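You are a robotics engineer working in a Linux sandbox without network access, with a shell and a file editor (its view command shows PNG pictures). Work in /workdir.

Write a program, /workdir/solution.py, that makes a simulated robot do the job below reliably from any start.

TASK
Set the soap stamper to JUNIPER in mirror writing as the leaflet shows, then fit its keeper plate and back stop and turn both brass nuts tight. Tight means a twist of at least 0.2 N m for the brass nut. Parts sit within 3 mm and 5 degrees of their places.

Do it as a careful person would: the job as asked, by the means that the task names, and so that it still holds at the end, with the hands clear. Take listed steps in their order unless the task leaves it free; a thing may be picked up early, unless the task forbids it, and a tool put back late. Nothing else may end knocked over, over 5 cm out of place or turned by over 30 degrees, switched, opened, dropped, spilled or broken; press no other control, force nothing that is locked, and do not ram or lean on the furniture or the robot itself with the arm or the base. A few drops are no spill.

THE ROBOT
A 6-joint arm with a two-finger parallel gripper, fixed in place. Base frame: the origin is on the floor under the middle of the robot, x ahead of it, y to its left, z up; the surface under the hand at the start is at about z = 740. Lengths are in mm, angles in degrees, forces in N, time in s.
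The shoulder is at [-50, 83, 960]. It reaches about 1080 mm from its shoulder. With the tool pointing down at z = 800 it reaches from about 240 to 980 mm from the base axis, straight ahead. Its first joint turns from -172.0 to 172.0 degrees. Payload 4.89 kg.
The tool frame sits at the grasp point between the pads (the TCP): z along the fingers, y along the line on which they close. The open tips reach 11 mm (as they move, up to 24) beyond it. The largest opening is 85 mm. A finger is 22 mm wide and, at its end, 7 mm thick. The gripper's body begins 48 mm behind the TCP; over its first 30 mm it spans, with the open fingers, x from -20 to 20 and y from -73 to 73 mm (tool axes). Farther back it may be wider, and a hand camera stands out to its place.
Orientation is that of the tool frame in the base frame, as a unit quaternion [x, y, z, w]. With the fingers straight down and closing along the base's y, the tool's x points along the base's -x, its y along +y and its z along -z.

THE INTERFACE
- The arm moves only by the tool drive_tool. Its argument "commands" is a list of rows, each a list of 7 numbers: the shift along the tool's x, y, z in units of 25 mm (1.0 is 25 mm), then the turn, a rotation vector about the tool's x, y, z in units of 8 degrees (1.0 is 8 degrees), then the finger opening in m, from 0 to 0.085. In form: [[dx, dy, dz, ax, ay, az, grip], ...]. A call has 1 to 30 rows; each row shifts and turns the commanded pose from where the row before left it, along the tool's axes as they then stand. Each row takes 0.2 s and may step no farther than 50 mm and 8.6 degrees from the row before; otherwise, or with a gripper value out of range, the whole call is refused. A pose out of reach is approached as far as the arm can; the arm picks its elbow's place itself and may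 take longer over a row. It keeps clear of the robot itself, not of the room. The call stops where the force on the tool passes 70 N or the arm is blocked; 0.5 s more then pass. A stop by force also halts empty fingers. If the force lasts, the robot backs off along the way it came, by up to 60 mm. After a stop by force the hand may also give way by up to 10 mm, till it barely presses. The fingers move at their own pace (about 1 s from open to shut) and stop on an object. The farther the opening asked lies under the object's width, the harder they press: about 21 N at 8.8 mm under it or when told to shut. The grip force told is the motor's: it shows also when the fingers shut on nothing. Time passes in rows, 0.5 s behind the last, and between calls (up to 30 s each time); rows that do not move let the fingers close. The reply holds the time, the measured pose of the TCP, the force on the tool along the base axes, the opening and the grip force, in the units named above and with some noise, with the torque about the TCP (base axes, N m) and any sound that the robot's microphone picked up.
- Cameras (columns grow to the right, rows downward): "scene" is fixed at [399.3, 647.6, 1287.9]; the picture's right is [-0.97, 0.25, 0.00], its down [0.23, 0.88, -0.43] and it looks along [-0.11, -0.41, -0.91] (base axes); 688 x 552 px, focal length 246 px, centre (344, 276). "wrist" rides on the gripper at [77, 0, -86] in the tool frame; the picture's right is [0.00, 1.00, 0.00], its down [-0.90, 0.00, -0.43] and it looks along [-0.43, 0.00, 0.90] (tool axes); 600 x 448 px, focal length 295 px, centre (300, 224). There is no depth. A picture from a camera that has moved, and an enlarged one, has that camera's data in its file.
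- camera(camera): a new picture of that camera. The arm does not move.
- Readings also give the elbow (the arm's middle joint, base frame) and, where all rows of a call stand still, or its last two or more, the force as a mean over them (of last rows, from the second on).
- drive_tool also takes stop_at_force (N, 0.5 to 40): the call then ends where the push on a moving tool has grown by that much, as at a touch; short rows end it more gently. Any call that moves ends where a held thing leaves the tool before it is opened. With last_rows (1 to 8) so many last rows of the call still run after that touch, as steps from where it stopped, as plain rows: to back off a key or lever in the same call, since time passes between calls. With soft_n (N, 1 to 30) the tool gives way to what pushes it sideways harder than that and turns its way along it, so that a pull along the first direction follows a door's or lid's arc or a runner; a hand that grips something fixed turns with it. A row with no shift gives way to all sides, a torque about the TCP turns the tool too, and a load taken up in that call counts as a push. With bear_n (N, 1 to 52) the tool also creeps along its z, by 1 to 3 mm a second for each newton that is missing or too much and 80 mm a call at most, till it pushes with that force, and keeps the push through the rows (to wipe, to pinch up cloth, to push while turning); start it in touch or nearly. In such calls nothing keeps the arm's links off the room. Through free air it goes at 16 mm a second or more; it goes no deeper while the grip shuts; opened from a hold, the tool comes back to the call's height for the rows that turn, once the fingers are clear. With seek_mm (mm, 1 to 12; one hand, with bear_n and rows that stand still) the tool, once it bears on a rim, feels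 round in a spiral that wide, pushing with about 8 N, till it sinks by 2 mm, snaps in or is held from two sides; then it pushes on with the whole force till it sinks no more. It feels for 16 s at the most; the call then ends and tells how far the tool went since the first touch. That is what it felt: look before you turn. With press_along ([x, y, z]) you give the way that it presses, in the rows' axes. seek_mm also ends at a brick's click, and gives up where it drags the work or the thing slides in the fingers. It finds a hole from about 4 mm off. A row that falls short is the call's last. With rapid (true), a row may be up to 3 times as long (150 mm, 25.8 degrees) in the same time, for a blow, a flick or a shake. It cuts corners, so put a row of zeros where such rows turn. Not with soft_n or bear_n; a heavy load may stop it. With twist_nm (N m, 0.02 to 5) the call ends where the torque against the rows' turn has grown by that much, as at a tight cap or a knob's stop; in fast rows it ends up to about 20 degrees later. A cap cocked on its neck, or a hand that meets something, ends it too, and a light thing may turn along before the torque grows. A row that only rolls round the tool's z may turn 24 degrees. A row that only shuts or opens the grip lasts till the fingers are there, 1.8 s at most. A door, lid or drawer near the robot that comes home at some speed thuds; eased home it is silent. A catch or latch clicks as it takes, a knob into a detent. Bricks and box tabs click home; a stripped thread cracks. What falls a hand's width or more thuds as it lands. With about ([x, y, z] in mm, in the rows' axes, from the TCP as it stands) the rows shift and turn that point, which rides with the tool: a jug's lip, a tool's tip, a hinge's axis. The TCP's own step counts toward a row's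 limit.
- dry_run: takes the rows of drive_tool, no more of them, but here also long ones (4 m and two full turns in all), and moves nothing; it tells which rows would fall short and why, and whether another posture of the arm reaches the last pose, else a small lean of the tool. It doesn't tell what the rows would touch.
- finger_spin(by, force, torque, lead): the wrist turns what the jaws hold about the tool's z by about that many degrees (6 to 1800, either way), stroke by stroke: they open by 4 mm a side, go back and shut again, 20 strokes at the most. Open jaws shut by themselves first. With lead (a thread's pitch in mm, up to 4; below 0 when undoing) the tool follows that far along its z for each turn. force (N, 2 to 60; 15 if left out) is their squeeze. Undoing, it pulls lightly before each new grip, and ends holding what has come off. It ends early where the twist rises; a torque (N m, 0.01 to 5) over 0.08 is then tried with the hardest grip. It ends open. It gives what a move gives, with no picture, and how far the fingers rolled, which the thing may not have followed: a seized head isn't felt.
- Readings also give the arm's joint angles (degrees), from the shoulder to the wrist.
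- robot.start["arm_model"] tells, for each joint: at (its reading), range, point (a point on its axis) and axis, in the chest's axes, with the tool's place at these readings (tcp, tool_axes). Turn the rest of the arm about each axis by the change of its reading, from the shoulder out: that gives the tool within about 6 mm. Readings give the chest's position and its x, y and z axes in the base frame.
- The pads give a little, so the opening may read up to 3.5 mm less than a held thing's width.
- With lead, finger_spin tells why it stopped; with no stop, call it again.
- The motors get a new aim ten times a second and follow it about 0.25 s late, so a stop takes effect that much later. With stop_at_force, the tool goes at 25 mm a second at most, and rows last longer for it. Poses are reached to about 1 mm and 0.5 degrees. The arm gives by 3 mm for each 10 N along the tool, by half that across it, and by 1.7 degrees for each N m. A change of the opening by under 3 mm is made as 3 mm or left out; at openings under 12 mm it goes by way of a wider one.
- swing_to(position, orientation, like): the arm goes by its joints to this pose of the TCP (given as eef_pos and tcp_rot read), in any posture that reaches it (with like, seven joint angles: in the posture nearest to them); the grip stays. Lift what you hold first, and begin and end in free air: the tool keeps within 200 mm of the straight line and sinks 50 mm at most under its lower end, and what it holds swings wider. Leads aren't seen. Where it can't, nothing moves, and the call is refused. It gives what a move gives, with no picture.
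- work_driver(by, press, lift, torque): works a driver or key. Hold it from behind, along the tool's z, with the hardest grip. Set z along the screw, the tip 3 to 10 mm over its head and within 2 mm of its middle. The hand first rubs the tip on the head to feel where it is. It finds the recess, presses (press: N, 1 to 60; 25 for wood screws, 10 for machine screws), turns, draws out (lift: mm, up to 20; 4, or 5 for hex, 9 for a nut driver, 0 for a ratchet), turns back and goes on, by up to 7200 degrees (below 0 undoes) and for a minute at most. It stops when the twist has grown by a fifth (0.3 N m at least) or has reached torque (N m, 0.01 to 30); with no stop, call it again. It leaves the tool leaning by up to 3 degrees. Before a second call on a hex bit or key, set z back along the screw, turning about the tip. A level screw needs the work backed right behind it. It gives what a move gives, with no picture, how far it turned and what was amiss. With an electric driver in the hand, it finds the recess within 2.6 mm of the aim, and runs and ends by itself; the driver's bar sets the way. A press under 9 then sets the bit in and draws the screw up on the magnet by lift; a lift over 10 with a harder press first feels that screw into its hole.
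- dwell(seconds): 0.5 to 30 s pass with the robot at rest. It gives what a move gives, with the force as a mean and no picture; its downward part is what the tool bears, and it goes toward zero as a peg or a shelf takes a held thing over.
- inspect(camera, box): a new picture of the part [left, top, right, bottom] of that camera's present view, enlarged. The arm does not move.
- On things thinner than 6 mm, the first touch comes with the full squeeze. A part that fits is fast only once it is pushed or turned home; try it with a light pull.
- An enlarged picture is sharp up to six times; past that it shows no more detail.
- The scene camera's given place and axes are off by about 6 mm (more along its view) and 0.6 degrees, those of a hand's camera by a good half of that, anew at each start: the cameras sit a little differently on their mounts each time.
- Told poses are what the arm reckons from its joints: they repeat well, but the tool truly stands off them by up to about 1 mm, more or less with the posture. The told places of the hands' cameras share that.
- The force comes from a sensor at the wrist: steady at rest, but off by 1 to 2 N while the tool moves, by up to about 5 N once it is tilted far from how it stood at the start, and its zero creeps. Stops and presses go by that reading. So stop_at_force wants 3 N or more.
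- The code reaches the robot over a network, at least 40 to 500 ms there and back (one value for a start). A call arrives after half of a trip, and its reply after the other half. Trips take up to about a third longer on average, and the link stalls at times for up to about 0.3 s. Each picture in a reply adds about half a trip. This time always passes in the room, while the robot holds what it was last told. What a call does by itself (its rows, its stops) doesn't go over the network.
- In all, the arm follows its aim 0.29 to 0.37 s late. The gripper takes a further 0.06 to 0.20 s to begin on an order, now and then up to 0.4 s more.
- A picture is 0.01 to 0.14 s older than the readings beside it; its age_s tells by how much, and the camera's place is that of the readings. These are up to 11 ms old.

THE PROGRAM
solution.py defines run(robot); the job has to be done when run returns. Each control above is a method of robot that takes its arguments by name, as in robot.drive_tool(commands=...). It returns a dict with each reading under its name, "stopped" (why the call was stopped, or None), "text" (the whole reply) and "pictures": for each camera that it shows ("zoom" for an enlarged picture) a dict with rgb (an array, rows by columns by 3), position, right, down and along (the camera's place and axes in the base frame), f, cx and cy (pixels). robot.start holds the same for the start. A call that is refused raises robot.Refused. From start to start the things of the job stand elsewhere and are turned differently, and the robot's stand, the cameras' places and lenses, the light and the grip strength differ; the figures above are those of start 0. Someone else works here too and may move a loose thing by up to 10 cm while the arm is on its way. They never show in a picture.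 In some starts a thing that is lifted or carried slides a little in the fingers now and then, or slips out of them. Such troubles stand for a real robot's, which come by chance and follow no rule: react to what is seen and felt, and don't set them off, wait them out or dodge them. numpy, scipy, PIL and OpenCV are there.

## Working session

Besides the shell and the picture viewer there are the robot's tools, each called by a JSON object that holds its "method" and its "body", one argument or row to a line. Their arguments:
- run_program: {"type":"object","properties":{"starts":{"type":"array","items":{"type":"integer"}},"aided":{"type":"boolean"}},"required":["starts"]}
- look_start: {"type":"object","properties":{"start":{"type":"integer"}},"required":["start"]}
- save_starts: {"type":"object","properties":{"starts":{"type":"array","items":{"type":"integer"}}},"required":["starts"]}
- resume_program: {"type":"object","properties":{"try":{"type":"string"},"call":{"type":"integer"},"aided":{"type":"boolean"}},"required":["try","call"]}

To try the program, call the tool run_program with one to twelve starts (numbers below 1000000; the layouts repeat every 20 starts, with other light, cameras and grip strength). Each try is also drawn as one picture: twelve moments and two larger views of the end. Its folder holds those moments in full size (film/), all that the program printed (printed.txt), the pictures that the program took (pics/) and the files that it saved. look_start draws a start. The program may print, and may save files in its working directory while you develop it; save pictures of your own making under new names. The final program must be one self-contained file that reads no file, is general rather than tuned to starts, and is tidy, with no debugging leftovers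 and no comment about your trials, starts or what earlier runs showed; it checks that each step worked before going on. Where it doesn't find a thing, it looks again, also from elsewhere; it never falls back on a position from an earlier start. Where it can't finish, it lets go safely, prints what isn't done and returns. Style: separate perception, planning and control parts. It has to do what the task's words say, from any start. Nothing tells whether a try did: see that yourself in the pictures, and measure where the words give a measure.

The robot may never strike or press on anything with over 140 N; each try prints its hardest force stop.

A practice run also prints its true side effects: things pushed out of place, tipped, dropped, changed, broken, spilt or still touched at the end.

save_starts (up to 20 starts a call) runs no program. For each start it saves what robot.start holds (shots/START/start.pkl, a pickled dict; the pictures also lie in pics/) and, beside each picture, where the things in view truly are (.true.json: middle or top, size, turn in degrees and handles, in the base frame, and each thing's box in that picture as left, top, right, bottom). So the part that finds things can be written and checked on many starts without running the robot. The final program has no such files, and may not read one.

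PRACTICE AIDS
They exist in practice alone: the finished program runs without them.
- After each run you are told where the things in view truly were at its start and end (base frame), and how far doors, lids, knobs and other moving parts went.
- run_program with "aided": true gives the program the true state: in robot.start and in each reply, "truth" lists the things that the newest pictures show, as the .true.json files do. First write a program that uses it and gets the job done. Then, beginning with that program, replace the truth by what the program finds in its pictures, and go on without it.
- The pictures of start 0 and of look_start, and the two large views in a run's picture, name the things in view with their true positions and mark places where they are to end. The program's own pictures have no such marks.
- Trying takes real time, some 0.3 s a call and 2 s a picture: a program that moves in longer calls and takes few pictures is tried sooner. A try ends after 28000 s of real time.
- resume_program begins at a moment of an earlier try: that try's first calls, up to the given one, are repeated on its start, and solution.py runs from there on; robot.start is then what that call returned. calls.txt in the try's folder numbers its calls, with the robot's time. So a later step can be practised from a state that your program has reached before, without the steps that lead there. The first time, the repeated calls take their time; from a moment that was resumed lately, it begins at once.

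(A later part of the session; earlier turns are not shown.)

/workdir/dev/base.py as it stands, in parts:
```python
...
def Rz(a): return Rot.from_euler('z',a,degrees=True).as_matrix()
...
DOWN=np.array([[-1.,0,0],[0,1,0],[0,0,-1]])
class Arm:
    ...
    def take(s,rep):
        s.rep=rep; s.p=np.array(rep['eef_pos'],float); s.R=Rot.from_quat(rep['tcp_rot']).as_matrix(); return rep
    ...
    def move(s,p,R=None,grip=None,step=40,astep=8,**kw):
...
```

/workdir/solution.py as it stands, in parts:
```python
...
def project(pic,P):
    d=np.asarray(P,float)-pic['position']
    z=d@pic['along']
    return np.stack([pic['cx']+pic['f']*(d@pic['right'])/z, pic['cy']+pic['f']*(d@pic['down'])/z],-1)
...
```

View /workdir/pics/s1.png

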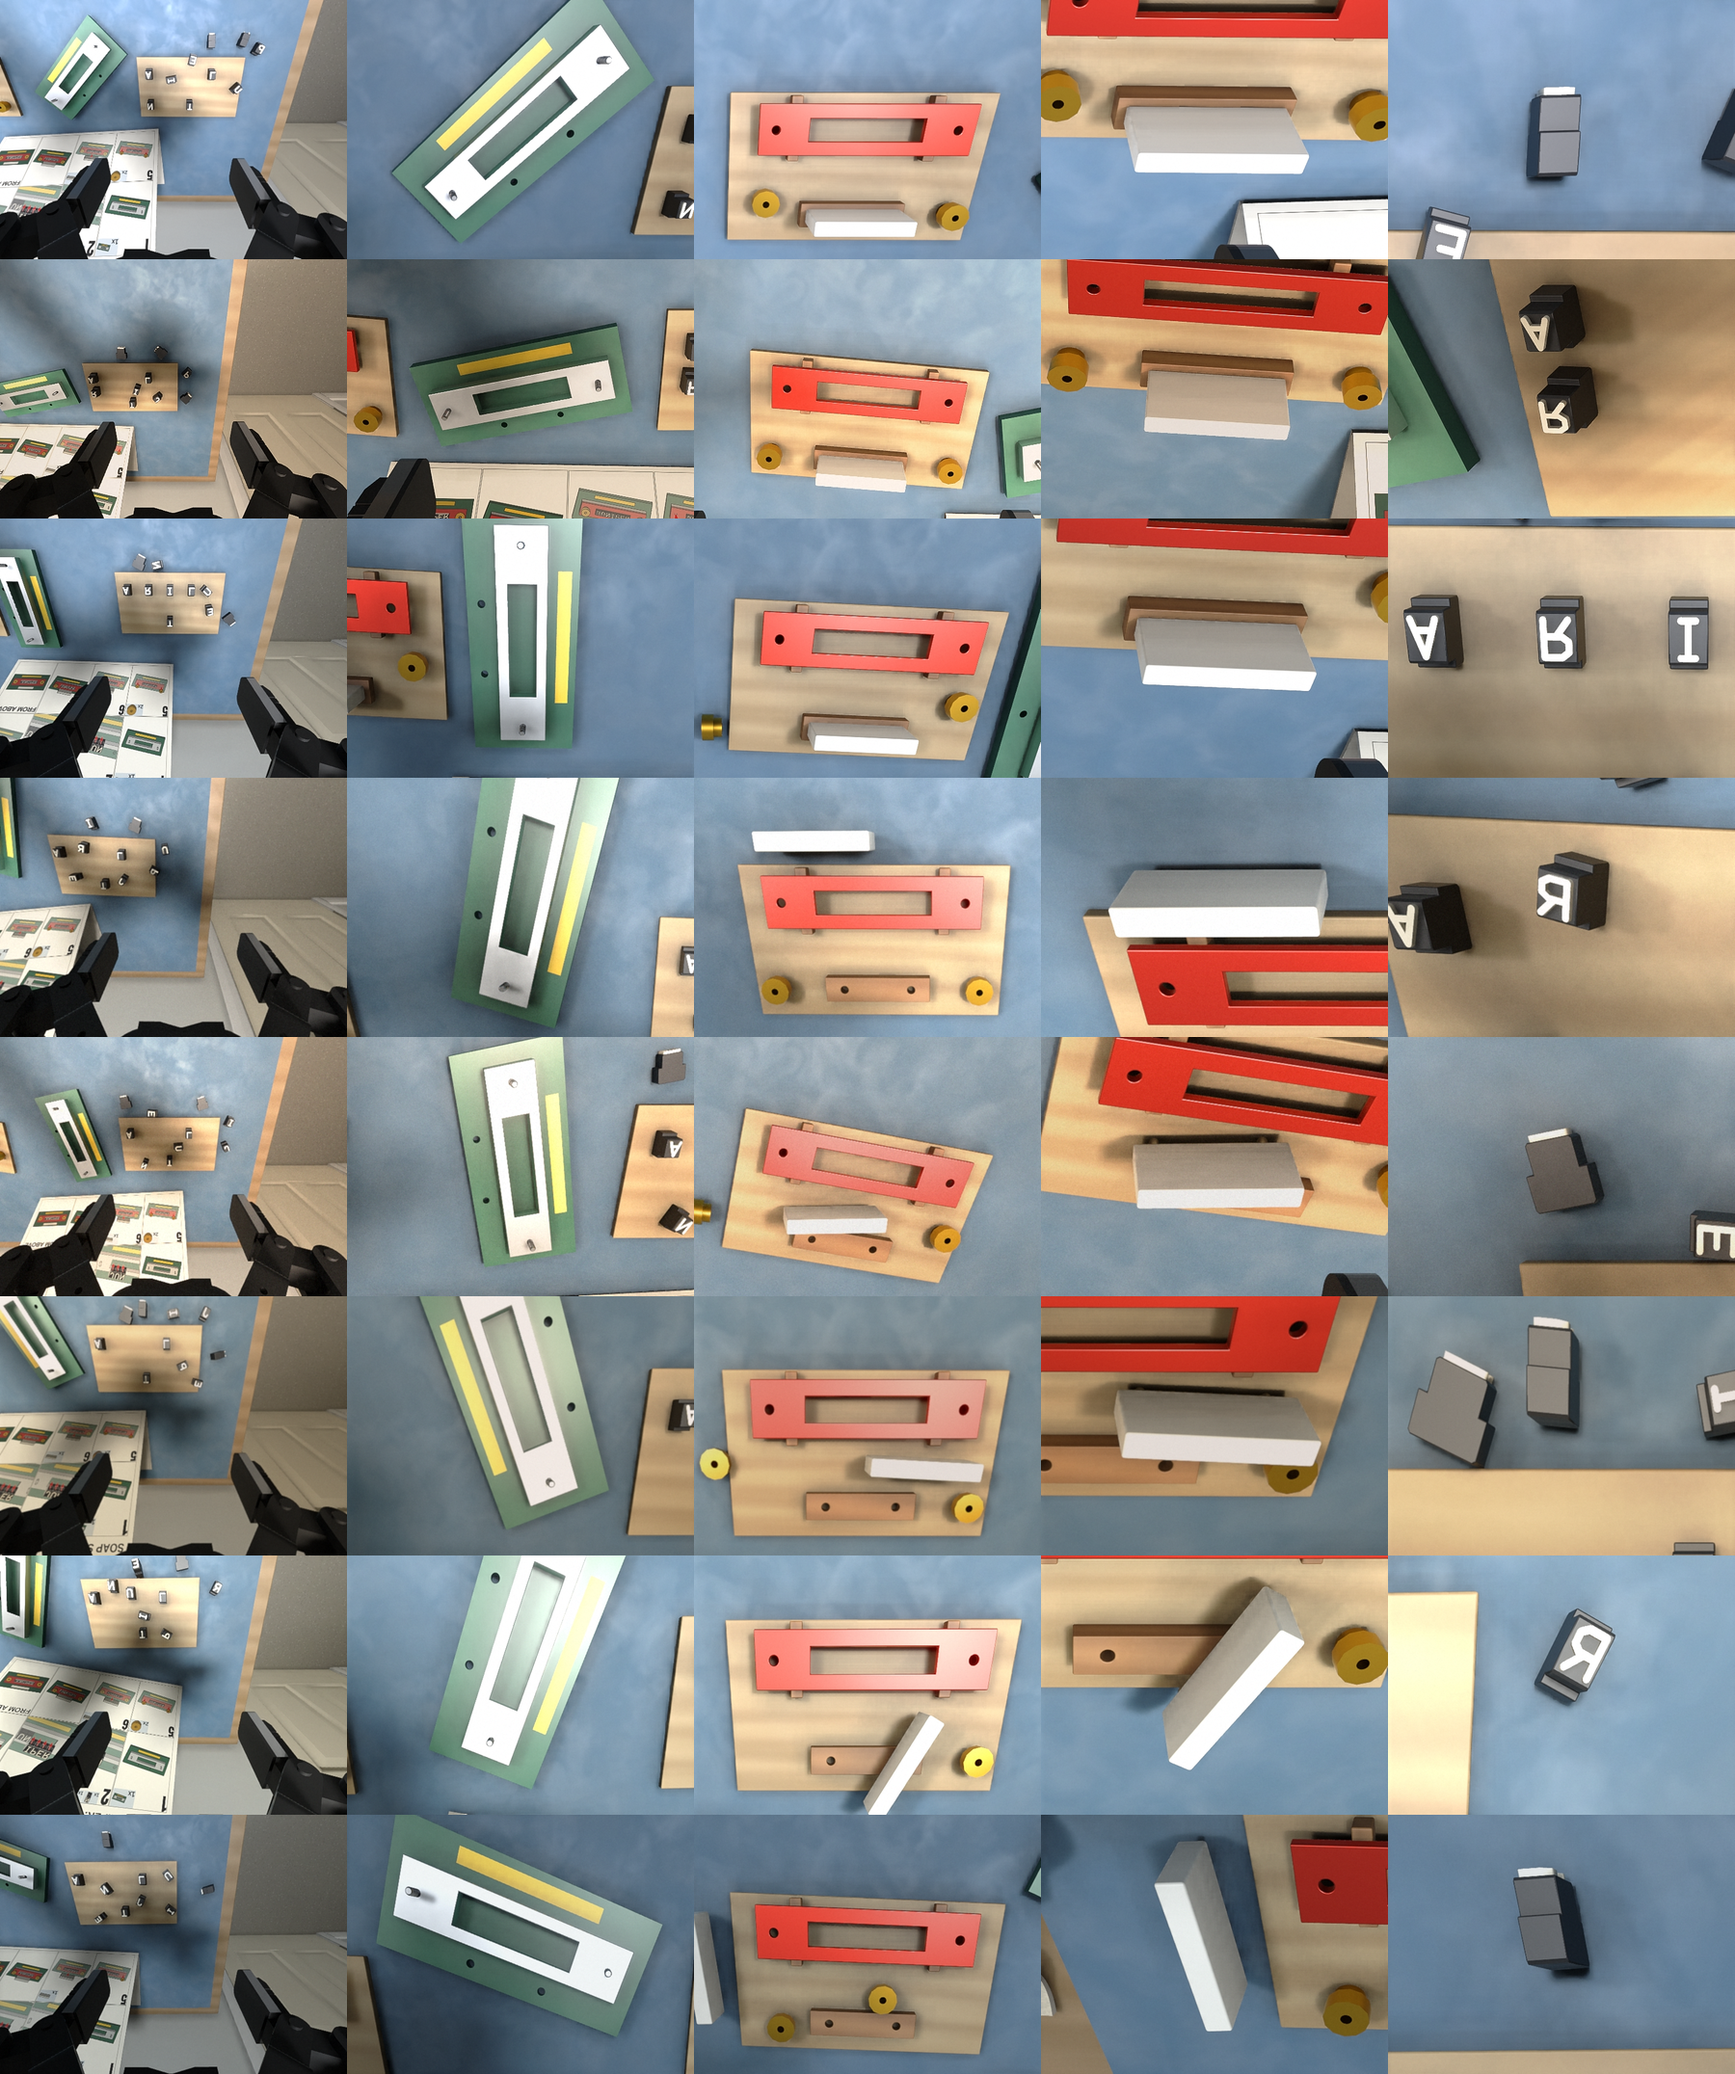

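```bash
mkdir -p /workdir/src; cd /workdir
cat > src/00_head.py <<'EOF'
"""Set the soap stamper to JUNIPER, then fit its keeper plate, nuts and back stop.

The program has five parts: geometry, part models, perception, planning and
control, followed by the job itself. Lengths are in mm and angles in degrees;
a pose is a 4 x 4 matrix in the robot's base frame unless its name says otherwise.
"""
import itertools
import math

import cv2
import numpy as np
from scipy import ndimage
from scipy.spatial.transform import Rotation


# =============================================================================
# Geometry
# =============================================================================

X, Y, Z = np.eye(3)


def unit(v):
    v = np.asarray(v, float)
    return v / (np.linalg.norm(v, axis=-1, keepdims=True) + 1e-12)


def pose(position=(0, 0, 0), axes=None):
    T = np.eye(4)
    T[:3, 3] = position
    if axes is not None:
        T[:3, :3] = axes
    return T


def shift(x=0.0, y=0.0, z=0.0):
    return pose((x, y, z))


def rotation(rotvec):
    """Rotation matrix of a rotation vector given in radians."""
    return cv2.Rodrigues(np.asarray(rotvec, float))[0]


def rotvec_of(R):
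    return Rotation.from_matrix(R[:3, :3]).as_rotvec()


def turn(axis, degrees, about=(0, 0, 0)):
    R = rotation(unit(axis) * math.radians(degrees))
    return pose(np.asarray(about, float) - R @ about, R)


def inverse(T):
    return pose(-T[:3, :3].T @ T[:3, 3], T[:3, :3].T)


def apply(T, points):
    return np.asarray(points, float) @ T[:3, :3].T + T[:3, 3]


def lifted(T, height):
    return shift(z=height) @ T


def angle_between(a, b):
    return math.degrees(math.acos(np.clip(unit(a) @ unit(b), -1, 1)))


def gap_between(A, B):
    """Distance and angle between two poses."""
    cos = (np.trace(A[:3, :3].T @ B[:3, :3]) - 1) / 2
    return np.linalg.norm(A[:3, 3] - B[:3, 3]), math.degrees(math.acos(np.clip(cos, -1, 1)))


def heading(v):
    return math.degrees(math.atan2(v[1], v[0]))


def swing(a, b, about=(0, 0, 0)):
    """The smallest turn that takes direction a to direction b."""
    axis = np.cross(a, b)
    return turn(axis if np.linalg.norm(axis) > 1e-9 else X, angle_between(a, b), about)


EOF
cat > src/10_shapes.py <<'EOF'
# =============================================================================
# Part models
# =============================================================================

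def rectangle(x0, x1, y0, y1):
    return np.array([(x0, y0), (x1, y0), (x1, y1), (x0, y1)], float)


def circle(x, y, radius, sides=16):
    a = np.arange(sides) * 2 * math.pi / sides
    return np.c_[x + radius * np.cos(a), y + radius * np.sin(a)]


class Shape:
    """A rigid thing: the edges that show in pictures and the convex solids that it fills."""

    def __init__(self, name, spacing):
        self.name, self.spacing = name, spacing
        self.points, self.tangents, self.normal_a, self.normal_b = (np.zeros((0, 3)) for _ in range(4))
        self.outline_only = np.zeros(0, bool)
        self.solids = []        # (plane normals, plane offsets, corners)
        self.boxes = []         # (middle, half size) of each solid

    def edge(self, p, q, normal_a, normal_b, outline_only=False):
        p, q = np.asarray(p, float), np.asarray(q, float)
        count = max(1, int(np.linalg.norm(q - p) / self.spacing + 0.37))
        along = (np.arange(count)[:, None] + 0.75) / (count + 0.5)
        self.points = np.vstack([self.points, p + along * (q - p)])
        self.tangents = np.vstack([self.tangents, np.tile(unit(q - p), (count, 1))])
        self.normal_a = np.vstack([self.normal_a, np.tile(normal_a, (count, 1))])
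        self.normal_b = np.vstack([self.normal_b, np.tile(normal_b, (count, 1))])
        self.outline_only = np.r_[self.outline_only, np.full(count, outline_only)]

    def marking(self, outline, z, up=Z):
        """A flat outline, such as a label or the rim of a hole."""
        for p, q in zip(outline, np.roll(outline, -1, 0)):
            self.edge((*p, z), (*q, z), up, up)

    def extrusion(self, outline, z0, z1, frame=np.eye(3), round_side=False, ends=(True, True)):
        """The edges of a counter-clockwise outline drawn out along the frame's z."""
        following = np.roll(outline, -1, 0)
        sides = unit(np.c_[(following - outline)[:, ::-1] * (1, -1), np.zeros(len(outline))]) @ frame.T
        for i, (p, q) in enumerate(zip(outline, following)):
            for z, way, wanted in zip((z0, z1), (-1, 1), ends):
                if wanted:
                    self.edge(frame @ (*p, z), frame @ (*q, z), sides[i], way * frame[:, 2])
            self.edge(frame @ (*p, z0), frame @ (*p, z1), sides[i - 1], sides[i], round_side)

    def solid(self, outline, z0, z1):
        sides = unit((np.roll(outline, -1, 0) - outline)[:, ::-1] * (1, -1))
        normals = np.vstack([np.c_[sides, np.zeros(len(sides))], -Z, Z])
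        offsets = np.r_[(sides * outline).sum(1), -z0, z1]
        corners = np.array([(*p, z) for z in (z0, z1) for p in outline])
        self.solids.append((normals, offsets, corners))
        self.boxes.append(((corners.max(0) + corners.min(0)) / 2, np.ptp(corners, axis=0) / 2))

    def prism(self, outline, z0, z1, **options):
        self.extrusion(outline, z0, z1, **options)
        self.solid(outline, z0, z1)

    def window(self, outer, inner, z0, z1):
        """A rectangular slab of half sizes `outer` with an opening of half sizes `inner`."""
        (a, b), (c, d) = outer, inner
        self.extrusion(rectangle(-a, a, -b, b), z0, z1)
        self.marking(rectangle(-c, c, -d, d), z1)
        for part in ((-a, -c, -b, b), (c, a, -b, b), (-c, c, d, b), (-c, c, -b, -d)):
            self.solid(rectangle(*part), z0, z1)

    @property
    def corners(self):
        return np.vstack([corners for _, _, corners in self.solids])

    @property
    def middle(self):
        return (self.corners.max(0) + self.corners.min(0)) / 2

    def hides(self, eye, points, skin=0.15):
        """Which points lie behind or inside this shape, seen from `eye` (all in the shape's frame)."""
        hidden = np.zeros(len(points), bool)
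        for normals, offsets, _ in self.solids:
            room = offsets - skin - normals @ eye
            rate = (points - eye) @ normals.T
            crossing = room / np.where(np.abs(rate) < 1e-9, 1e-9, rate)
            enter = np.where(rate < -1e-9, crossing, 0).max(1)
            leave = np.where(rate >= -1e-9, crossing, 1).min(1)
            hidden |= enter < np.minimum(leave, 1)
        return hidden


EOF
cat > src/20_vision.py <<'EOF'
# =============================================================================
# Perception: pictures and model fitting
# =============================================================================

def camera_pose(picture):
    axes = np.column_stack([picture[key] for key in ("right", "down", "along")])
    u, _, vt = np.linalg.svd(axes)
    return pose(picture["position"], u @ vt)


class Mount:
    """Where the wrist camera sits on the tool: as told, and the error of that."""

    def __init__(self, told):
        self.told = told
        self.error = np.eye(4)

    @property
    def true(self):
        return self.told @ self.error


class Camera:
    """A pinhole camera on the tool."""

    def __init__(self, tool, mount, f, centre, size):
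        self.tool, self.mount, self.f, self.centre, self.size = tool, mount, f, np.array(centre, float), size

    @property
    def pose(self):
        return self.tool @ self.mount.true

    @property
    def eye(self):
        return self.pose[:3, 3]

    def project(self, points):
        local = apply(inverse(self.pose), points)
        return self.centre + self.f * local[..., :2] / np.maximum(local[..., 2:], 1.0)

    def scale_at(self, point):
        """Pixels per mm at a point."""
        return self.f / max(apply(inverse(self.pose), point)[2], 1.0)

    def on_plane(self, pixels, height):
        """Where the rays through pixels meet a level plane."""
        flat = (np.asarray(pixels, float) - self.centre) / self.f
        rays = np.concatenate([flat, np.ones_like(flat[..., :1])], -1) @ self.pose[:3, :3].T
        return self.eye + rays * (height - self.eye[2]) / np.minimum(rays[..., 2:], -1e-3)

    def inside(self, pixels, margin=0):
        return ((pixels >= margin) & (pixels <= np.array(self.size) - 1 - margin)).all(-1)


class View(Camera):
    """A picture of the wrist camera."""

    def __init__(self, picture, mount, screens=()):
        self.rgb = np.asarray(picture["rgb"], np.uint8)
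        super().__init__(camera_pose(picture) @ inverse(mount.told), mount, picture["f"],
                         (picture["cx"] - 0.5, picture["cy"] - 0.5), self.rgb.shape[1::-1])
        self.smooth = cv2.GaussianBlur(self.rgb.astype(np.float32), (0, 0), 0.8)
        self.screens = [(shape, self.tool @ T) for shape, T in screens]     # the hand's own parts

    def sample(self, pixels):
        flat = np.asarray(pixels, np.float32).reshape(len(pixels), -1, 2)
        values = cv2.remap(self.smooth, flat, None, cv2.INTER_LINEAR, borderMode=cv2.BORDER_REPLICATE)
        return values.reshape(*np.shape(pixels)[:-1], 3)


def facing_edges(shape, eye):
    """The edge points that face an eye (shape's frame), and which of them lie on an outline."""
    sight = unit(eye - shape.points)
    a, b = (sight * shape.normal_a).sum(1), (sight * shape.normal_b).sum(1)
    outline = (a > 0) != (b > 0)
    index = np.flatnonzero(np.where(shape.outline_only, outline, (a > 0) | (b > 0)))
    index = index[~shape.hides(eye, shape.points[index])]
    return index, outline[index]


def visible_edges(shape, T, view, screens=()):
    """Indices, places, pixels and picture normals of the edge points that a view shows."""
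    index, _ = facing_edges(shape, apply(inverse(T), view.eye))
    points = apply(T, shape.points[index])
    pixels = view.project(points)
    step = view.project(points + 0.1 * shape.tangents[index] @ T[:3, :3].T) - pixels
    keep = view.inside(pixels, 4) & (np.linalg.norm(step, axis=1) > 0.02 * view.scale_at(T[:3, 3]))
    for other, place in (*view.screens, *screens):
        back = inverse(place)
        keep &= ~other.hides(apply(back, view.eye), apply(back, points))
    return index[keep], points[keep], pixels[keep], unit(step[keep])[:, ::-1] * (1, -1)


def find_edges(view, pixels, normals, reach):
    """Offset along each normal to the likeliest edge within `reach` pixels, and its strength (0 to 1)."""
    half = int(math.ceil(reach)) + 2
    across = np.arange(-half, half + 1.0)
    sideways = normals[:, None, None, ::-1] * (1, -1) * np.array([-1.5, 0, 1.5])[:, None]
    colours = view.sample(pixels[:, None, None] + normals[:, None, None] * across[:, None, None] + sideways).mean(2)
    slope = np.linalg.norm(colours[:, 2:] - colours[:, :-2], axis=2) / 2
    slope /= colours.mean((1, 2))[:, None] + 25
    left, middle, right = slope[:, :-2], slope[:, 1:-1], slope[:, 2:]
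    strength = np.clip((middle - 0.012) / 0.06, 0, 1)
    merit = (strength + 0.5 * middle) * np.exp(-0.7 * (across[2:-2] / reach) ** 2)
    merit *= (middle >= left) & (middle > right)
    best = merit.argmax(1)
    rows = np.arange(len(pixels))
    left, middle, right = left[rows, best], middle[rows, best], right[rows, best]
    offset = across[2:-2][best] + np.clip(0.5 * (right - left) / (2 * middle - left - right + 1e-9), -0.5, 0.5)
    return offset, strength[rows, best] * (merit[rows, best] > 0)


class Fit:
    """A shape's pose as found in pictures; `score` is the share of its edges that the pictures confirm."""

    def __init__(self, shape, T, score, slides):
        self.shape, self.pose, self.score, self.slides = shape, T, score, slides


FREE = (30, 30, 30, 30, 30, 30)
RESTING = (30, 30, 0.3, 0.2, 0.2, 30)


def fit(shape, T, views, reach=(3.0, 1.5, 0.7), spread=FREE, frame=np.eye(3), screens=(), slide=0.5, mount=None):
    """Align a shape's edges with those in the views, starting from pose T.

    `reach` lists the search distances of successive passes. `spread` says how
    far the pose may stray from T along and about the axes of `frame`. Each view
    may slide by about `slide`, which absorbs the arm's own error. With `mount`,
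    the camera's mounting error is solved for as well.
    """
    start, middle = T, shape.middle
    size = 12 + 2 * len(views)
    slides = np.zeros((len(views), 2))
    scales = [view.scale_at(apply(T, middle)) for view in views]
    stiffness = np.r_[np.array(spread[:3], float), np.radians(spread[3:]),
                      np.array([4, 4, 4, 0.01, 0.01, 0.01]) * (1 if mount else 1e-6),
                      np.repeat(scales, 2) * (slide if len(views) > 1 else 1e-6)] ** -2.0
    for distance in np.repeat(reach, 2):
        centre = apply(T, middle)
        rows, errors, weights, widths = [], [], [], []
        for k, view in enumerate(views):
            _, points, pixels, normals = visible_edges(shape, T, view, screens)
            if len(points) < 6:
                continue
            window = max(2.0, distance * scales[k])
            offset, strength = find_edges(view, pixels + slides[k], normals, window)
            local = apply(inverse(view.pose), points)
            pull = np.c_[normals, -(normals * local[:, :2]).sum(1) / local[:, 2]] * view.f / local[:, 2:]
            world = pull @ view.pose[:3, :3].T
            J = np.zeros((len(points), size))
            J[:, :3], J[:, 3:6] = world @ frame, np.cross(points - centre, world) @ frame
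            J[:, 6:9], J[:, 9:12] = -pull, -np.cross(local, pull)
            J[:, 12 + 2 * k:14 + 2 * k] = normals
            rows.append(J)
            errors.append(offset)
            weights.append(strength * min(1.0, 150 / len(points)))
            widths.append(np.full(len(points), 0.35 * window))
        if not rows:
            return Fit(shape, T, 0.0, slides)
        J, errors, weights, widths = (np.concatenate(part) for part in (rows, errors, weights, widths))
        error = mount.error if mount else np.eye(4)
        strayed = np.r_[(centre - apply(start, middle)) @ frame, rotvec_of(T[:3, :3] @ start[:3, :3].T) @ frame,
                        error[:3, 3], rotvec_of(error), slides.ravel()]
        step = np.zeros(size)
        for loosen in (2.0, 1.4, 1.0, 1.0):
            w = weights / (1 + ((errors - J @ step) / (loosen * widths)) ** 2) ** 2 / (2 * widths) ** 2
            step = np.linalg.solve(J.T @ (w[:, None] * J) + np.diag(stiffness), J.T @ (w * errors) - stiffness * strayed)
        R = rotation(frame @ step[3:6])
        T = pose(centre + frame @ step[:3] - R @ centre, R) @ T
        slides += step[12:].reshape(-1, 2)
        if mount:
            mount.error = mount.error @ pose(step[6:9], rotation(step[9:12]))
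    return Fit(shape, T, agreement(shape, T, views, screens, slides), slides)


def agreement(shape, T, views, screens=(), slides=None):
    """The share of a shape's visible edges that the pictures show where they should be."""
    hits = []
    for k, view in enumerate(views):
        _, _, pixels, normals = visible_edges(shape, T, view, screens)
        if len(pixels) >= 6:
            tolerance = max(1.0, 0.35 * view.scale_at(T[:3, 3]))
            moved = pixels if slides is None else pixels + slides[k]
            offset, strength = find_edges(view, moved, normals, 2 * tolerance)
            hits.append(np.sqrt(strength) * np.exp(-0.5 * (offset / tolerance) ** 2))
    return float(np.concatenate(hits).mean()) if hits else 0.0


EOF
cat > dev/util.py <<'EOF'
import glob,pickle,sys
from PIL import Image
def load_src(upto='99'):
    g={}
    src=''.join(open(f).read() for f in sorted(glob.glob('/workdir/src/*.py')) if f.split('/')[-1][:2]<=upto)
    open('/tmp/src_all.py','w').write(src)
    exec(compile(src,'/tmp/src_all.py','exec'),g); return g
def overlay(g,view,items,up=1):
    import cv2,numpy as np
    im=cv2.resize(view.rgb,None,fx=up,fy=up,interpolation=cv2.INTER_CUBIC)
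    for it in items:
        shape,T=it[:2]; sl=it[2] if len(it)>2 else 0
        _,_,px,_=g['visible_edges'](shape,T,view)
        for p in (px+sl+0.5)*up-0.5: cv2.circle(im,(int(round(p[0]*16)),int(round(p[1]*16))),14,(255,0,255),-1,cv2.LINE_AA,4)
    return im
def sheet(ims,n,out,w=None):
    w=w or ims[0].shape[1]; h=int(w*ims[0].shape[0]/ims[0].shape[1])
    W=Image.new('RGB',(w*n,h*((len(ims)+n-1)//n)))
    for i,im in enumerate(ims): W.paste(Image.fromarray(im).resize((w,h),Image.LANCZOS),(i%n*w,i//n*h))
    W.save(out)
EOF
cat > dev/measure.py <<'EOF'
import sys; sys.path.insert(0,'dev')
from util import *
g=load_src('20'); globals().update(g)
np.set_printoptions(precision=2,suppress=True,linewidth=160)
d=pickle.load(open('shots/1/start.pkl','rb'))
tool=pose(d['eef_pos'],Rotation.from_quat(d['tcp_rot']).as_matrix())
mount=Mount(inverse(tool)@camera_pose(d['pictures']['wrist'])); print(mount.told)
V=lambda n:View(pickle.load(open(f'runs/004_start1/{n}.pkl','rb'))['pic'],mount)
def parfit(build,p0,T,views,reach,fixed=(),cal=False,spread=FREE):
    p=dict(p0); keys=[k for k in p if k not in fixed]
    for r in reach:
        f=fit(build(**p),T,views,reach=(r,),mount=mount if cal else None,spread=spread); T=f.pose
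        s=build(**p); Js=[];es=[];ws=[]
        for k,v in enumerate(views):
            idx,pts,px,n=visible_edges(s,T,v)
            win=max(2,r*v.scale_at(T[:3,3]))
            off,st=find_edges(v,px+f.slides[k],n,win)
            J=np.zeros((len(idx),len(keys)+6+2*len(views)))
            for j,key in enumerate(keys):
                s2=build(**{**p,key:p[key]+1e-4})
                J[:,j]=((v.project(apply(T,s2.points[idx]))-px)*n).sum(1)/1e-4
            for j in range(6):
                dT=shift(*(1e-4*np.eye(3)[j])) if j<3 else turn(np.eye(3)[j-3],1e-4)
                J[:,len(keys)+j]=((v.project(apply(T@dT,s.points[idx]))-px)*n).sum(1)/1e-4
            J[:,len(keys)+6+2*k:len(keys)+8+2*k]=n
            Js.append(J);es.append(off);ws.append(st/(1+(off/(0.4*win))**2))
        J=np.vstack(Js);e=np.concatenate(es);w=np.concatenate(ws)
        x=np.linalg.solve(J.T@(w[:,None]*J)+np.eye(J.shape[1])*1.0,J.T@(w*e))
        for j,key in enumerate(keys): p[key]+=x[j]
    f=fit(build(**p),T,views,reach=(reach[-1],))
    print({k:round(float(v),2) for k,v in p.items()},'score',round(f.score,2),'pos',f.pose[:3,3],'rot',np.degrees(rotvec_of(f.pose)))
    return f
def bed(L=110,W=50,zb=10,fl=95,fw=22,zf=22,pl=50.5,pw=12.6,sx=80,sr=3,zs=45,tr=2.2,hx=32,hy=37,hr=3.4,yl=60,y0=-43,y1=-31,z0=0):
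    s=Shape('bed',3)
    s.prism(rectangle(-L,L,-W,W),z0,zb); s.window((fl,fw),(pl,pw),zb,zf)
    s.marking(rectangle(-yl,yl,y0,y1),zb)
    s.spacing=1.5
    for k in(-1,1):
        s.prism(circle(k*sx,0,sr),zf,zs-1,round_side=True,ends=(True,False)); s.marking(circle(k*sx,0,tr),zs); s.marking(circle(k*hx,hy,hr),zb)
    return s
import inspect
defaults=lambda f:{k:v.default for k,v in inspect.signature(f).parameters.items()}
if __name__=='__main__' or True:
    views=[V(n) for n in('bed_top','bed_top_l','bed_top_r','bed_obl','bed_obl_l')]
    T=shift(554,161,740)@turn(Z,-122)
    f=fit(bed(),T,views,reach=(6,4,2),mount=mount,spread=(2,2,0.3,0.1,0.1,1)); print(f.score,mount.error[:3,3],np.degrees(rotvec_of(mount.error)))
    f=parfit(bed,defaults(bed),f.pose,views,[2,2,1.5,1,1,.7,.7,.5,.5],fixed=('L','z0'),cal=True,spread=(2,2,0.3,0.1,0.1,1))
    print(mount.error[:3,3],np.degrees(rotvec_of(mount.error)),f.slides)
    ims=[overlay(g,v,[(f.shape,f.pose,f.slides[k])]) for k,v in enumerate(views)]
    sheet(ims[2:],3,'pics/s1.png')
EOF
sed -i 's/^g=load_src(.20.); globals().update(g)/g=load_src("20"); globals().update({k:v for k,v in g.items() if not k.startswith("__")})/' dev/measure.py; python3 dev/measure.py
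```

```text
[[ -0.    -0.9   -0.43  77.2 ]
 [  1.    -0.    -0.     0.11]
 [ -0.    -0.43   0.9  -86.  ]
 [  0.     0.     0.     1.  ]]
0.5966299505367778 [ 0.71 -5.01  0.78] [-0.57 -0.1   0.15]
{'L': 110.0, 'W': 50.01, 'zb': 12.59, 'fl': 94.74, 'fw': 21.86, 'zf': 26.26, 'pl': 50.12, 'pw': 12.63, 'sx': 80.03, 'sr': 2.93, 'zs': 45.36, 'tr': 2.22, 'hx': 32.06, 'hy': 36.96, 'hr': 3.56, 'yl': 60.28, 'y0': -43.24, 'y1': -31.1, 'z0': 0.0} score 0.86 pos [552.05 160.69 740.96] rot [  -0.02    0.12 -122.  ]
[ 0.21  0.28 -1.81] [-0.11 -0.25  0.19] [[ 0.33 -0.11]
 [ 0.3   0.2 ]
 [ 0.78  0.12]
 [-0.49 -0.14]
 [-0.91  0.07]]
```

View /workdir/pics/s1.png

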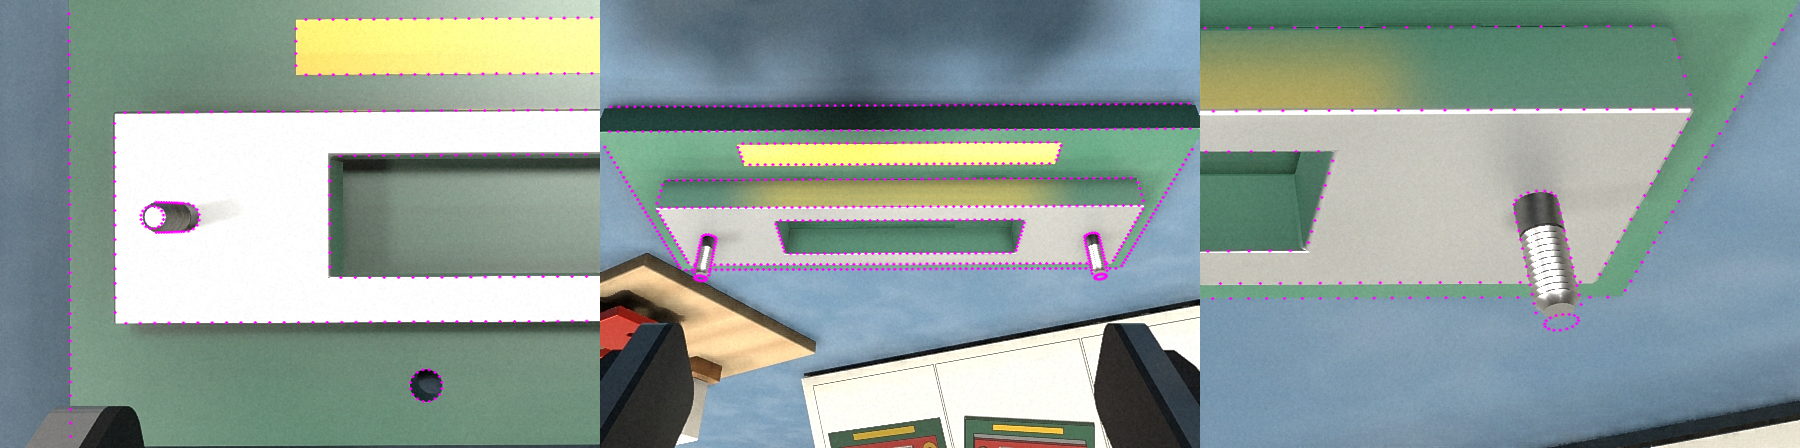

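```bash
cd /workdir; python3 - <<'EOF'
s=open('dev/measure.py').read()
s=s[:s.index("if __name__")]
open('dev/measure.py','w').write(s)
EOF
cat > dev/m2.py <<'EOF'
exec(open('dev/measure.py').read())
views=[V(n) for n in('bed_top','bed_top_l','bed_top_r','bed_obl','bed_obl_l')]
B=bed(zb=12,zf=26,zs=44.5,pl=50.1)
f=fit(B,shift(553,161,740)@turn(Z,-122),views,reach=(4,2,1,.5),mount=mount,spread=(1,1,0.1,0.1,0.1,1)); print(f.score,f.pose[:3,3],mount.error[:3,3],np.degrees(rotvec_of(mount.error)))
ims=[]
def show(f,views,ks):
    for k in ks: ims.append(overlay(g,views[k],[(f.shape,f.pose,f.slides[k])]))
SIDE=np.column_stack([Y,Z,X])
def block(w=7,b=12,n=9,zs=14,zn=25,z0=0):
    s=Shape('b',1)
    s.extrusion(np.array([(-b,z0),(b,z0),(b,zs),(n,zs),(n,zn),(-n,zn),(-n,zs),(-b,zs)],float),-w,w,frame=SIDE)
    s.solid(rectangle(-w,w,-b,b),z0,zs); s.solid(rectangle(-w,w,-n,n),zs,zn); return s
views=[V(n) for n in('r_top','r_obl','r_obl2','r_obl3')]
u=views[0].on_plane([[245,135],[350,290]],754); up=unit(u[0]-u[1])
T=pose((508,326,747),np.column_stack([Z,np.cross(up,Z),up]))@shift(z=-13.5)
f=parfit(block,defaults(block),T,views,[2,1.5,1,.7,.5,.5,.4],fixed=('z0',),spread=(2,2,.3,.3,.3,5)); show(f,views,[0,1,2])
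def plate(L=95,W=22,t=6,pl=50,pw=10,hx=80,hr=3.7):
    s=Shape('p',2); s.window((L,W),(pl,pw),0,t)
    for k in(-1,1): s.marking(circle(k*hx,0,hr),t)
    return s
views=[V(n) for n in('fit_top','fit_obl','fit_obl2','nut_obl')]
f=parfit(plate,defaults(plate),shift(560,-100,761)@turn(Z,-90),views,[2,1.5,1,.7,.5,.5]); show(f,views,[3])
def nut(R=13,r=9,zc=7,h=19,hr=3):
    s=Shape('n',1.5); s.prism(circle(0,0,R,24),zc,h,round_side=True); s.prism(circle(0,0,r,24),0,zc,round_side=True); s.marking(circle(0,0,hr),h); return s
views=[V(n) for n in('fit_top','fit_obl','fit_obl2','nut_obl')]
f=parfit(nut,defaults(nut),shift(618,-175,749),views,[2,1.5,1,.7,.5,.5],spread=(2,2,.3,.3,.3,.1)); show(f,views,[3])
def board(L=120,W=70,t=9,rx=62,rw=5,y0=-68,y1=-12,rz=21,hl=48,h0=30,h1=50,hz=21):
    s=Shape('f',3); s.prism(rectangle(-L,L,-W,W),0,t)
    for k in(-1,1): s.prism(rectangle(k*rx-rw,k*rx+rw,y0,y1),t,rz)
    s.prism(rectangle(-hl,hl,h0,h1),t,hz); return s
views=[V(n) for n in('fit_top','fit_obl','fit_obl2')]
f=parfit(board,defaults(board),shift(600,-100,740)@turn(Z,-90),views,[2,2,1.5,1,.7,.5,.5],spread=(2,2,.1,.1,.1,1)); show(f,views,[1])
def tboard(L=115,W=65,t=9):
    s=Shape('f',3); s.prism(rectangle(-L,L,-W,W),0,t); return s
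views=[V(n) for n in('type_top','type_obl','type_top2')]
f=parfit(tboard,defaults(tboard),shift(600,440,740)@turn(Z,-90),views,[5,4,2,1.5,1,.7,.5,.5],spread=(2,2,.1,.1,.1,1))
D=pickle.load(open('runs/005_start12/data.pkl','rb'))['log']
mount.error=np.eye(4)
views=[View(e['pic'],mount) for e in D if 'back stop' in str(e['tag'])]
def stop(L=45,W=7,zb=10,h=50,px=32,pr=3):
    s=Shape('s',1.5); s.prism(rectangle(-L,L,-W,W),zb,h)
    for k in(-1,1): s.prism(circle(k*px,0,pr),0,zb,round_side=True,ends=(True,False))
    return s
T=shift(751,-25,756)@turn(Z,2)@turn(X,90)@shift(z=-25)
f=fit(stop(),T,views,reach=(6,4,2),slide=3,spread=(5,5,.5,1,1,3))
g['fit'].__defaults__=tuple(3 if v==0.5 else v for v in fit.__defaults__)
f=parfit(stop,defaults(stop),f.pose,views,[4,2,2,2,2],fixed=('h',),spread=(5,5,.3,1,1,3)); show(f,views,[0,1])
vs=[View(e['pic'],mount) for e in D if 'brass nut' in str(e['tag']) and e['tag'][2][1]==-97]
f=parfit(nut,defaults(nut),shift(750,-97,753)@turn(Z,5)@turn(X,90)@shift(z=-9.5),vs,[4,3,2,2,2],fixed=('h',),spread=(5,5,.3,1,1,3)); show(f,vs,[0])
sheet(ims,3,'pics/s1.png',500)
EOF
python3 dev/m2.py
```

```text
[[ -0.    -0.9   -0.43  77.2 ]
 [  1.    -0.    -0.     0.11]
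 [ -0.    -0.43   0.9  -86.  ]
 [  0.     0.     0.     1.  ]]
0.817290409627009 [552.59 161.18 740.06] [ 1.11 -0.67 -0.48] [-0.27 -0.28  0.11]
{'w': 6.95, 'b': 11.74, 'n': 8.74, 'zs': 13.36, 'zn': 24.47, 'z0': 0.0} score 0.68 pos [518.22 332.73 746.75] rot [ 25.62 -88.02  24.93]
{'L': 94.15, 'W': 21.48, 't': 5.32, 'pl': 49.57, 'pw': 9.83, 'hx': 79.56, 'hr': 3.82} score 0.69 pos [ 559.36 -100.49  761.07] rot [  0.15  -0.38 -90.19]
{'R': 12.7, 'r': 9.48, 'zc': 7.89, 'h': 18.92, 'hr': 3.23} score 0.74 pos [ 617.73 -175.32  748.3 ] rot [ 0.06 -0.24 -3.17]
{'L': 119.46, 'W': 69.8, 't': 7.77, 'rx': 62.05, 'rw': 4.85, 'y0': -67.28, 'y1': -11.66, 'rz': 19.28, 'hl': 49.76, 'h0': 28.95, 'h1': 49.12, 'hz': 19.92} score 0.48 pos [ 599.96 -100.49  739.73] rot [  0.03  -0.01 -90.04]
{'L': 114.25, 'W': 65.77, 't': 7.28} score 0.54 pos [602.4  434.43 739.89] rot [ -0.14   0.06 -90.06]Traceback (most recent call last):
  File "/workdir/dev/m2.py", line 46, in <module>
    g['fit'].__defaults__=tuple(3 if v==0.5 else v for v in fit.__defaults__)
                          ~~~~~^^^^^^^^^^^^^^^^^^^^^^^^^^^^^^^^^^^^^^^^^^^^^^
  File "/workdir/dev/m2.py", line 46, in <genexpr>
    g['fit'].__defaults__=tuple(3 if v==0.5 else v for v in fit.__defaults__)
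                                     ^^^^^^
ValueError: The truth value of an array with more than one element is ambiguous. Use a.any() or a.all()
```

View /workdir/pics/s1.png

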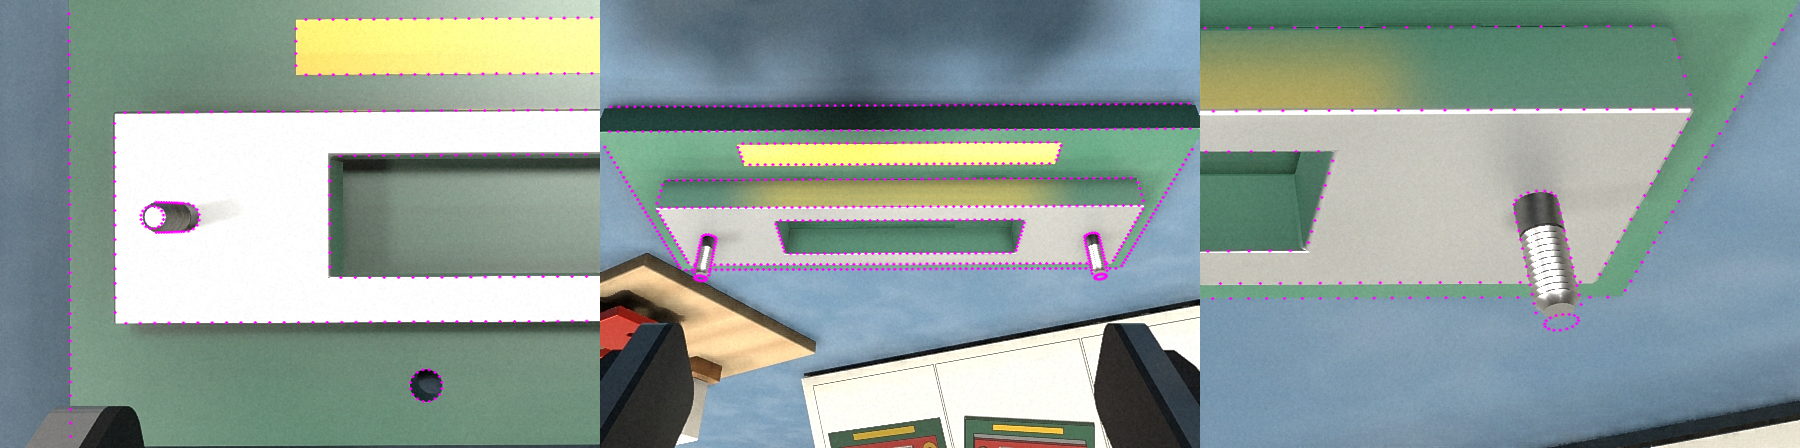

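```bash
cd /workdir; sed -i "s/tuple(3 if v==0.5 else v for v in fit.__defaults__)/tuple(3 if isinstance(v,float) else v for v in fit.__defaults__)/; s/def tboard(L=115,W=65,t=9)/def tboard(L=120,W=70,t=9)/" dev/m2.py; python3 dev/m2.py | tail -3; grep -ho '{"name": "type board[^}]*}' shots/*/pics/*.true.json | head -1
```

```text
{'L': 119.32, 'W': 69.52, 't': 7.49} score 0.87 pos [598.65 439.58 740.  ] rot [ -0.14   0.07 -90.04]
{'L': 44.8, 'W': 6.26, 'zb': 10.43, 'h': 50.0, 'px': 31.51, 'pr': 2.02} score 0.86 pos [751.4   -1.24 752.04] rot [89.66  1.13  0.92]
{'R': 12.61, 'r': 9.33, 'zc': 8.02, 'h': 19.0, 'hr': 2.72} score 0.89 pos [748.66 -88.67 749.8 ] rot [89.55  2.38  8.39]
{"name": "type board", "centre": [600.0, 590.0, 744.0], "size": [240.0, 140.0, 9.0], "yaw": -90.0, "tilt": 0, "foot_top_z": [740.0, 749.0], "box": [241, 163, 303, 200]}
```

View /workdir/pics/s1.png

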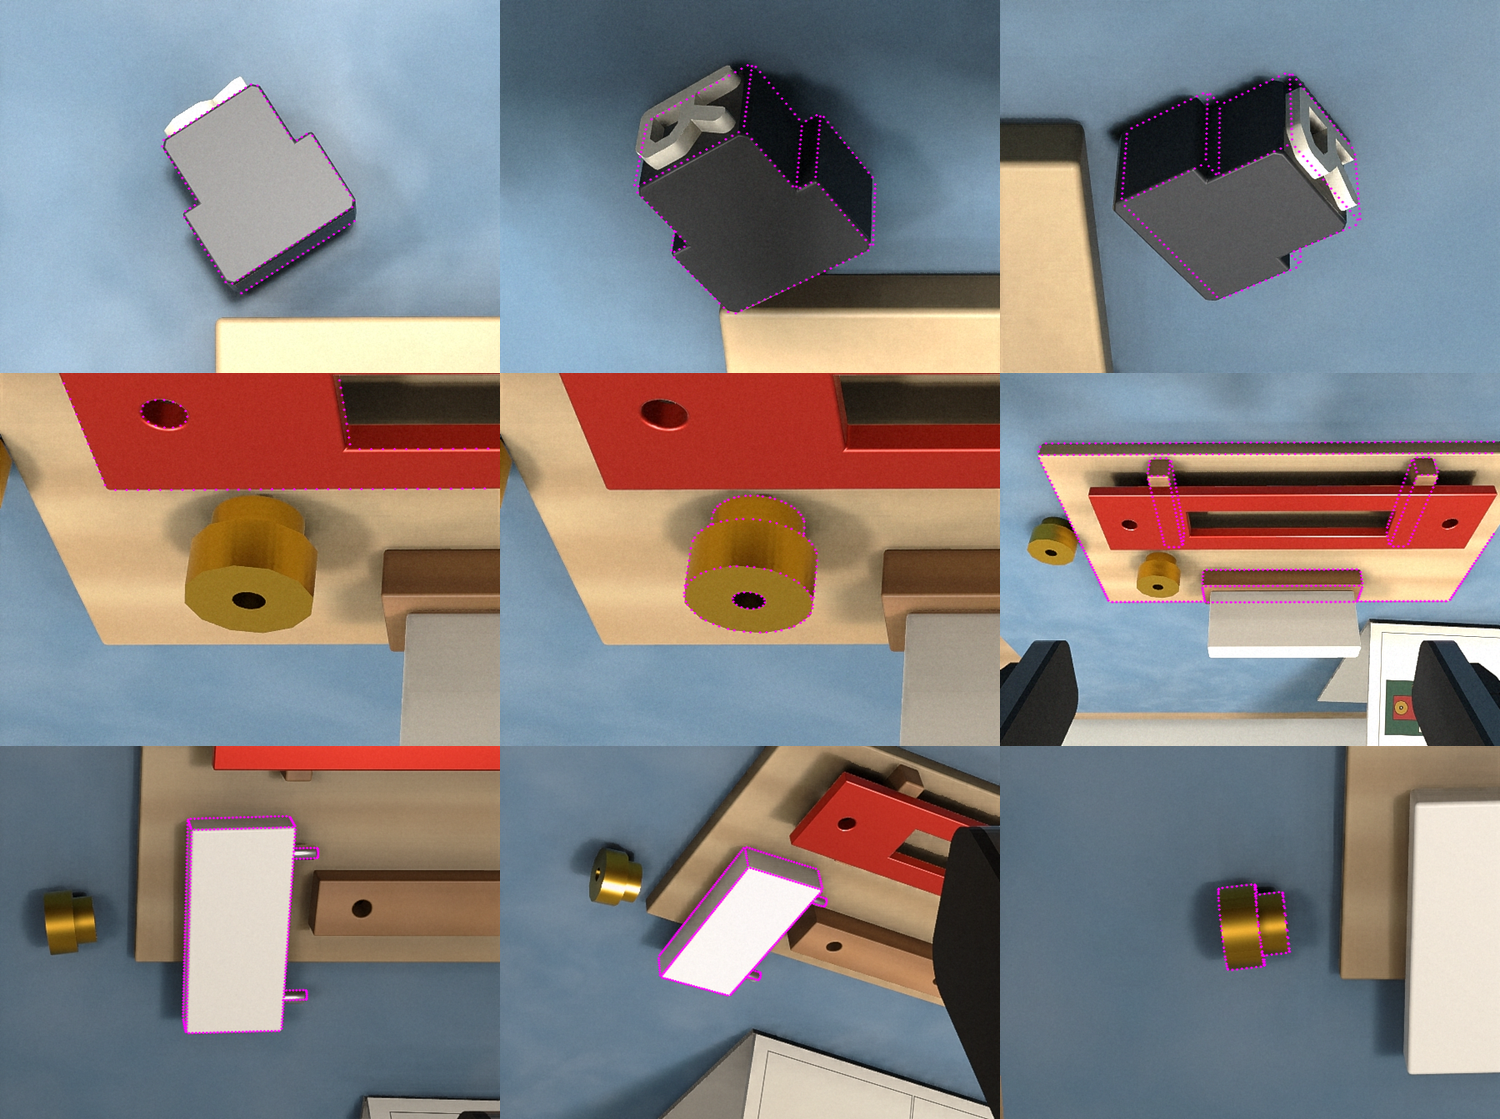

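```bash
cd /workdir; cat > dev/m3.py <<'EOF'
exec(open('dev/measure.py').read())
SIDE=np.column_stack([Y,Z,X])
def block(w=6.9,b=11.8,n=8.8,zs=13.5,zn=24.8,z0=0.2):
    s=Shape('b',1)
    s.extrusion(np.array([(-b,z0),(b,z0),(b,zs),(n,zs),(n,zn),(-n,zn),(-n,zs),(-b,zs)],float),-w,w,frame=SIDE)
    s.solid(rectangle(-w,w,-b,b),z0,zs); s.solid(rectangle(-w,w,-n,n),zs,zn); return s
B=block(); acc={}
for r in glob.glob('runs/00[56]_*'):
    D=pickle.load(open(r+'/data.pkl','rb')); tr={(t['name'],tuple(t['centre'])):t for t in D['truth']}
    for e in D['log']:
        if e['tag'][0]=='A' and 'block' in e['tag'][1]:
            t=tr[e['tag'][1:]]
            if t['tilt']: continue
            v=View(e['pic'],mount); T=shift(*t['centre'])@turn(Z,t['yaw'])@shift(z=-13.5)
            best=max((fit(B,shift(dx,dy)@T,[v],reach=(2,1,.5),spread=(9,9,.1,.1,.1,1)) for dx in(-4,0,4) for dy in(-4,0,4)),key=lambda f:f.score)
            xs,ys=np.meshgrid((np.arange(180)-89.5)/10,(109.5-np.arange(220))/10)
            im=v.sample(v.project(apply(best.pose,np.stack([xs,ys,0*xs+27],-1)))).mean(2)
            c=im[30:190,30:150]; lo,hi=np.percentile(c,[15,92]); im=np.clip((im-lo)/(hi-lo),0,1)
            if best.score>0.55: acc.setdefault(t['name'][7],[]).append(im)
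ims=[]
for k,v in sorted(acc.items()):
    m=np.median(v,0); pickle.dump(m,open(f'/tmp/let_{k}.pkl','wb'))
    im=cv2.cvtColor(cv2.resize((m*255).astype(np.uint8),None,fx=2,fy=2),cv2.COLOR_GRAY2RGB)
    for i in range(-8,9,2): cv2.line(im,(180+i*20,0),(180+i*20,440),(255,0,0) if i else (0,200,0),1)
    for i in range(-10,11,2): cv2.line(im,(0,220+i*20),(360,220+i*20),(255,0,0) if i else (0,200,0),1)
    ims.append(im); print(k,len(v),end=' ')
sheet(ims,5,'pics/s1.png',300)
EOF
python3 dev/m3.py | tail -1
cat > dev/e5.py <<'EOF'
def run(robot):
    a=Arm(robot); out=[]
    sc=robot.start['pictures']['scene']
    a.move([430,250,1000],DOWN)
    def shot(tag,scene=True):
        if scene:
            u,v=project(sc,a.p-80*a.R[:,2])
            out.append(dict(tag=tag,pic=robot.inspect(camera='scene',box=[int(u-110),int(v-88),int(u+110),int(v+88)])['pictures']['zoom'],rep={k:v for k,v in a.rep.items() if k!='pictures'}))
        else:
            out.append(dict(tag=tag,pic=robot.inspect(camera='wrist',box=[130,194,470,448])['pictures']['zoom'],rep={k:v for k,v in a.rep.items() if k!='pictures'}))
    d=unit(a.p+[0,0,80]-sc['position'])
    # tool axis square to the line of sight
    zt=unit(np.array([0,0,-1.])-d*(-d[2])); R1=np.column_stack([np.cross(d,zt),d,zt])
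    if R1[0,0]>0: R1=R1@Rz(180)
    a.move(a.p,R1); a.move(a.p); shot('side'); shot('w85',False)
    a.move(a.p,R1@Rz(90)); a.move(a.p); shot('front85')
    for g in (32,):
        a.move(a.p,grip=g); a.move(a.p); shot(f'front{g}')
    a.move([420,250,900],DOWN)
    for g in (85,50,32,18):
        a.move(a.p,grip=g); a.move(a.p); shot(f'w{g}',False); print(a.rep['finger_gap'])
    pickle.dump(out,open('data.pkl','wb'))
    a.move(a.p,grip=0); a.move(a.p+[0,0,-120]); a.move(a.p)
    rep=a.move(a.p+[0,0,-30],step=1,stop_at_force=3); print(rep['text'])
    print(a.take(robot.dwell(seconds=0.5))['text'].split('finger_gap')[0])
    a.move(a.p+[0,0,50])
EOF
cat dev/base.py dev/e5.py > solution.py
```

```text
a 6 e 7 i 9 j 4 l 10 n 6 p 7 r 5 t 9 u 5 
```

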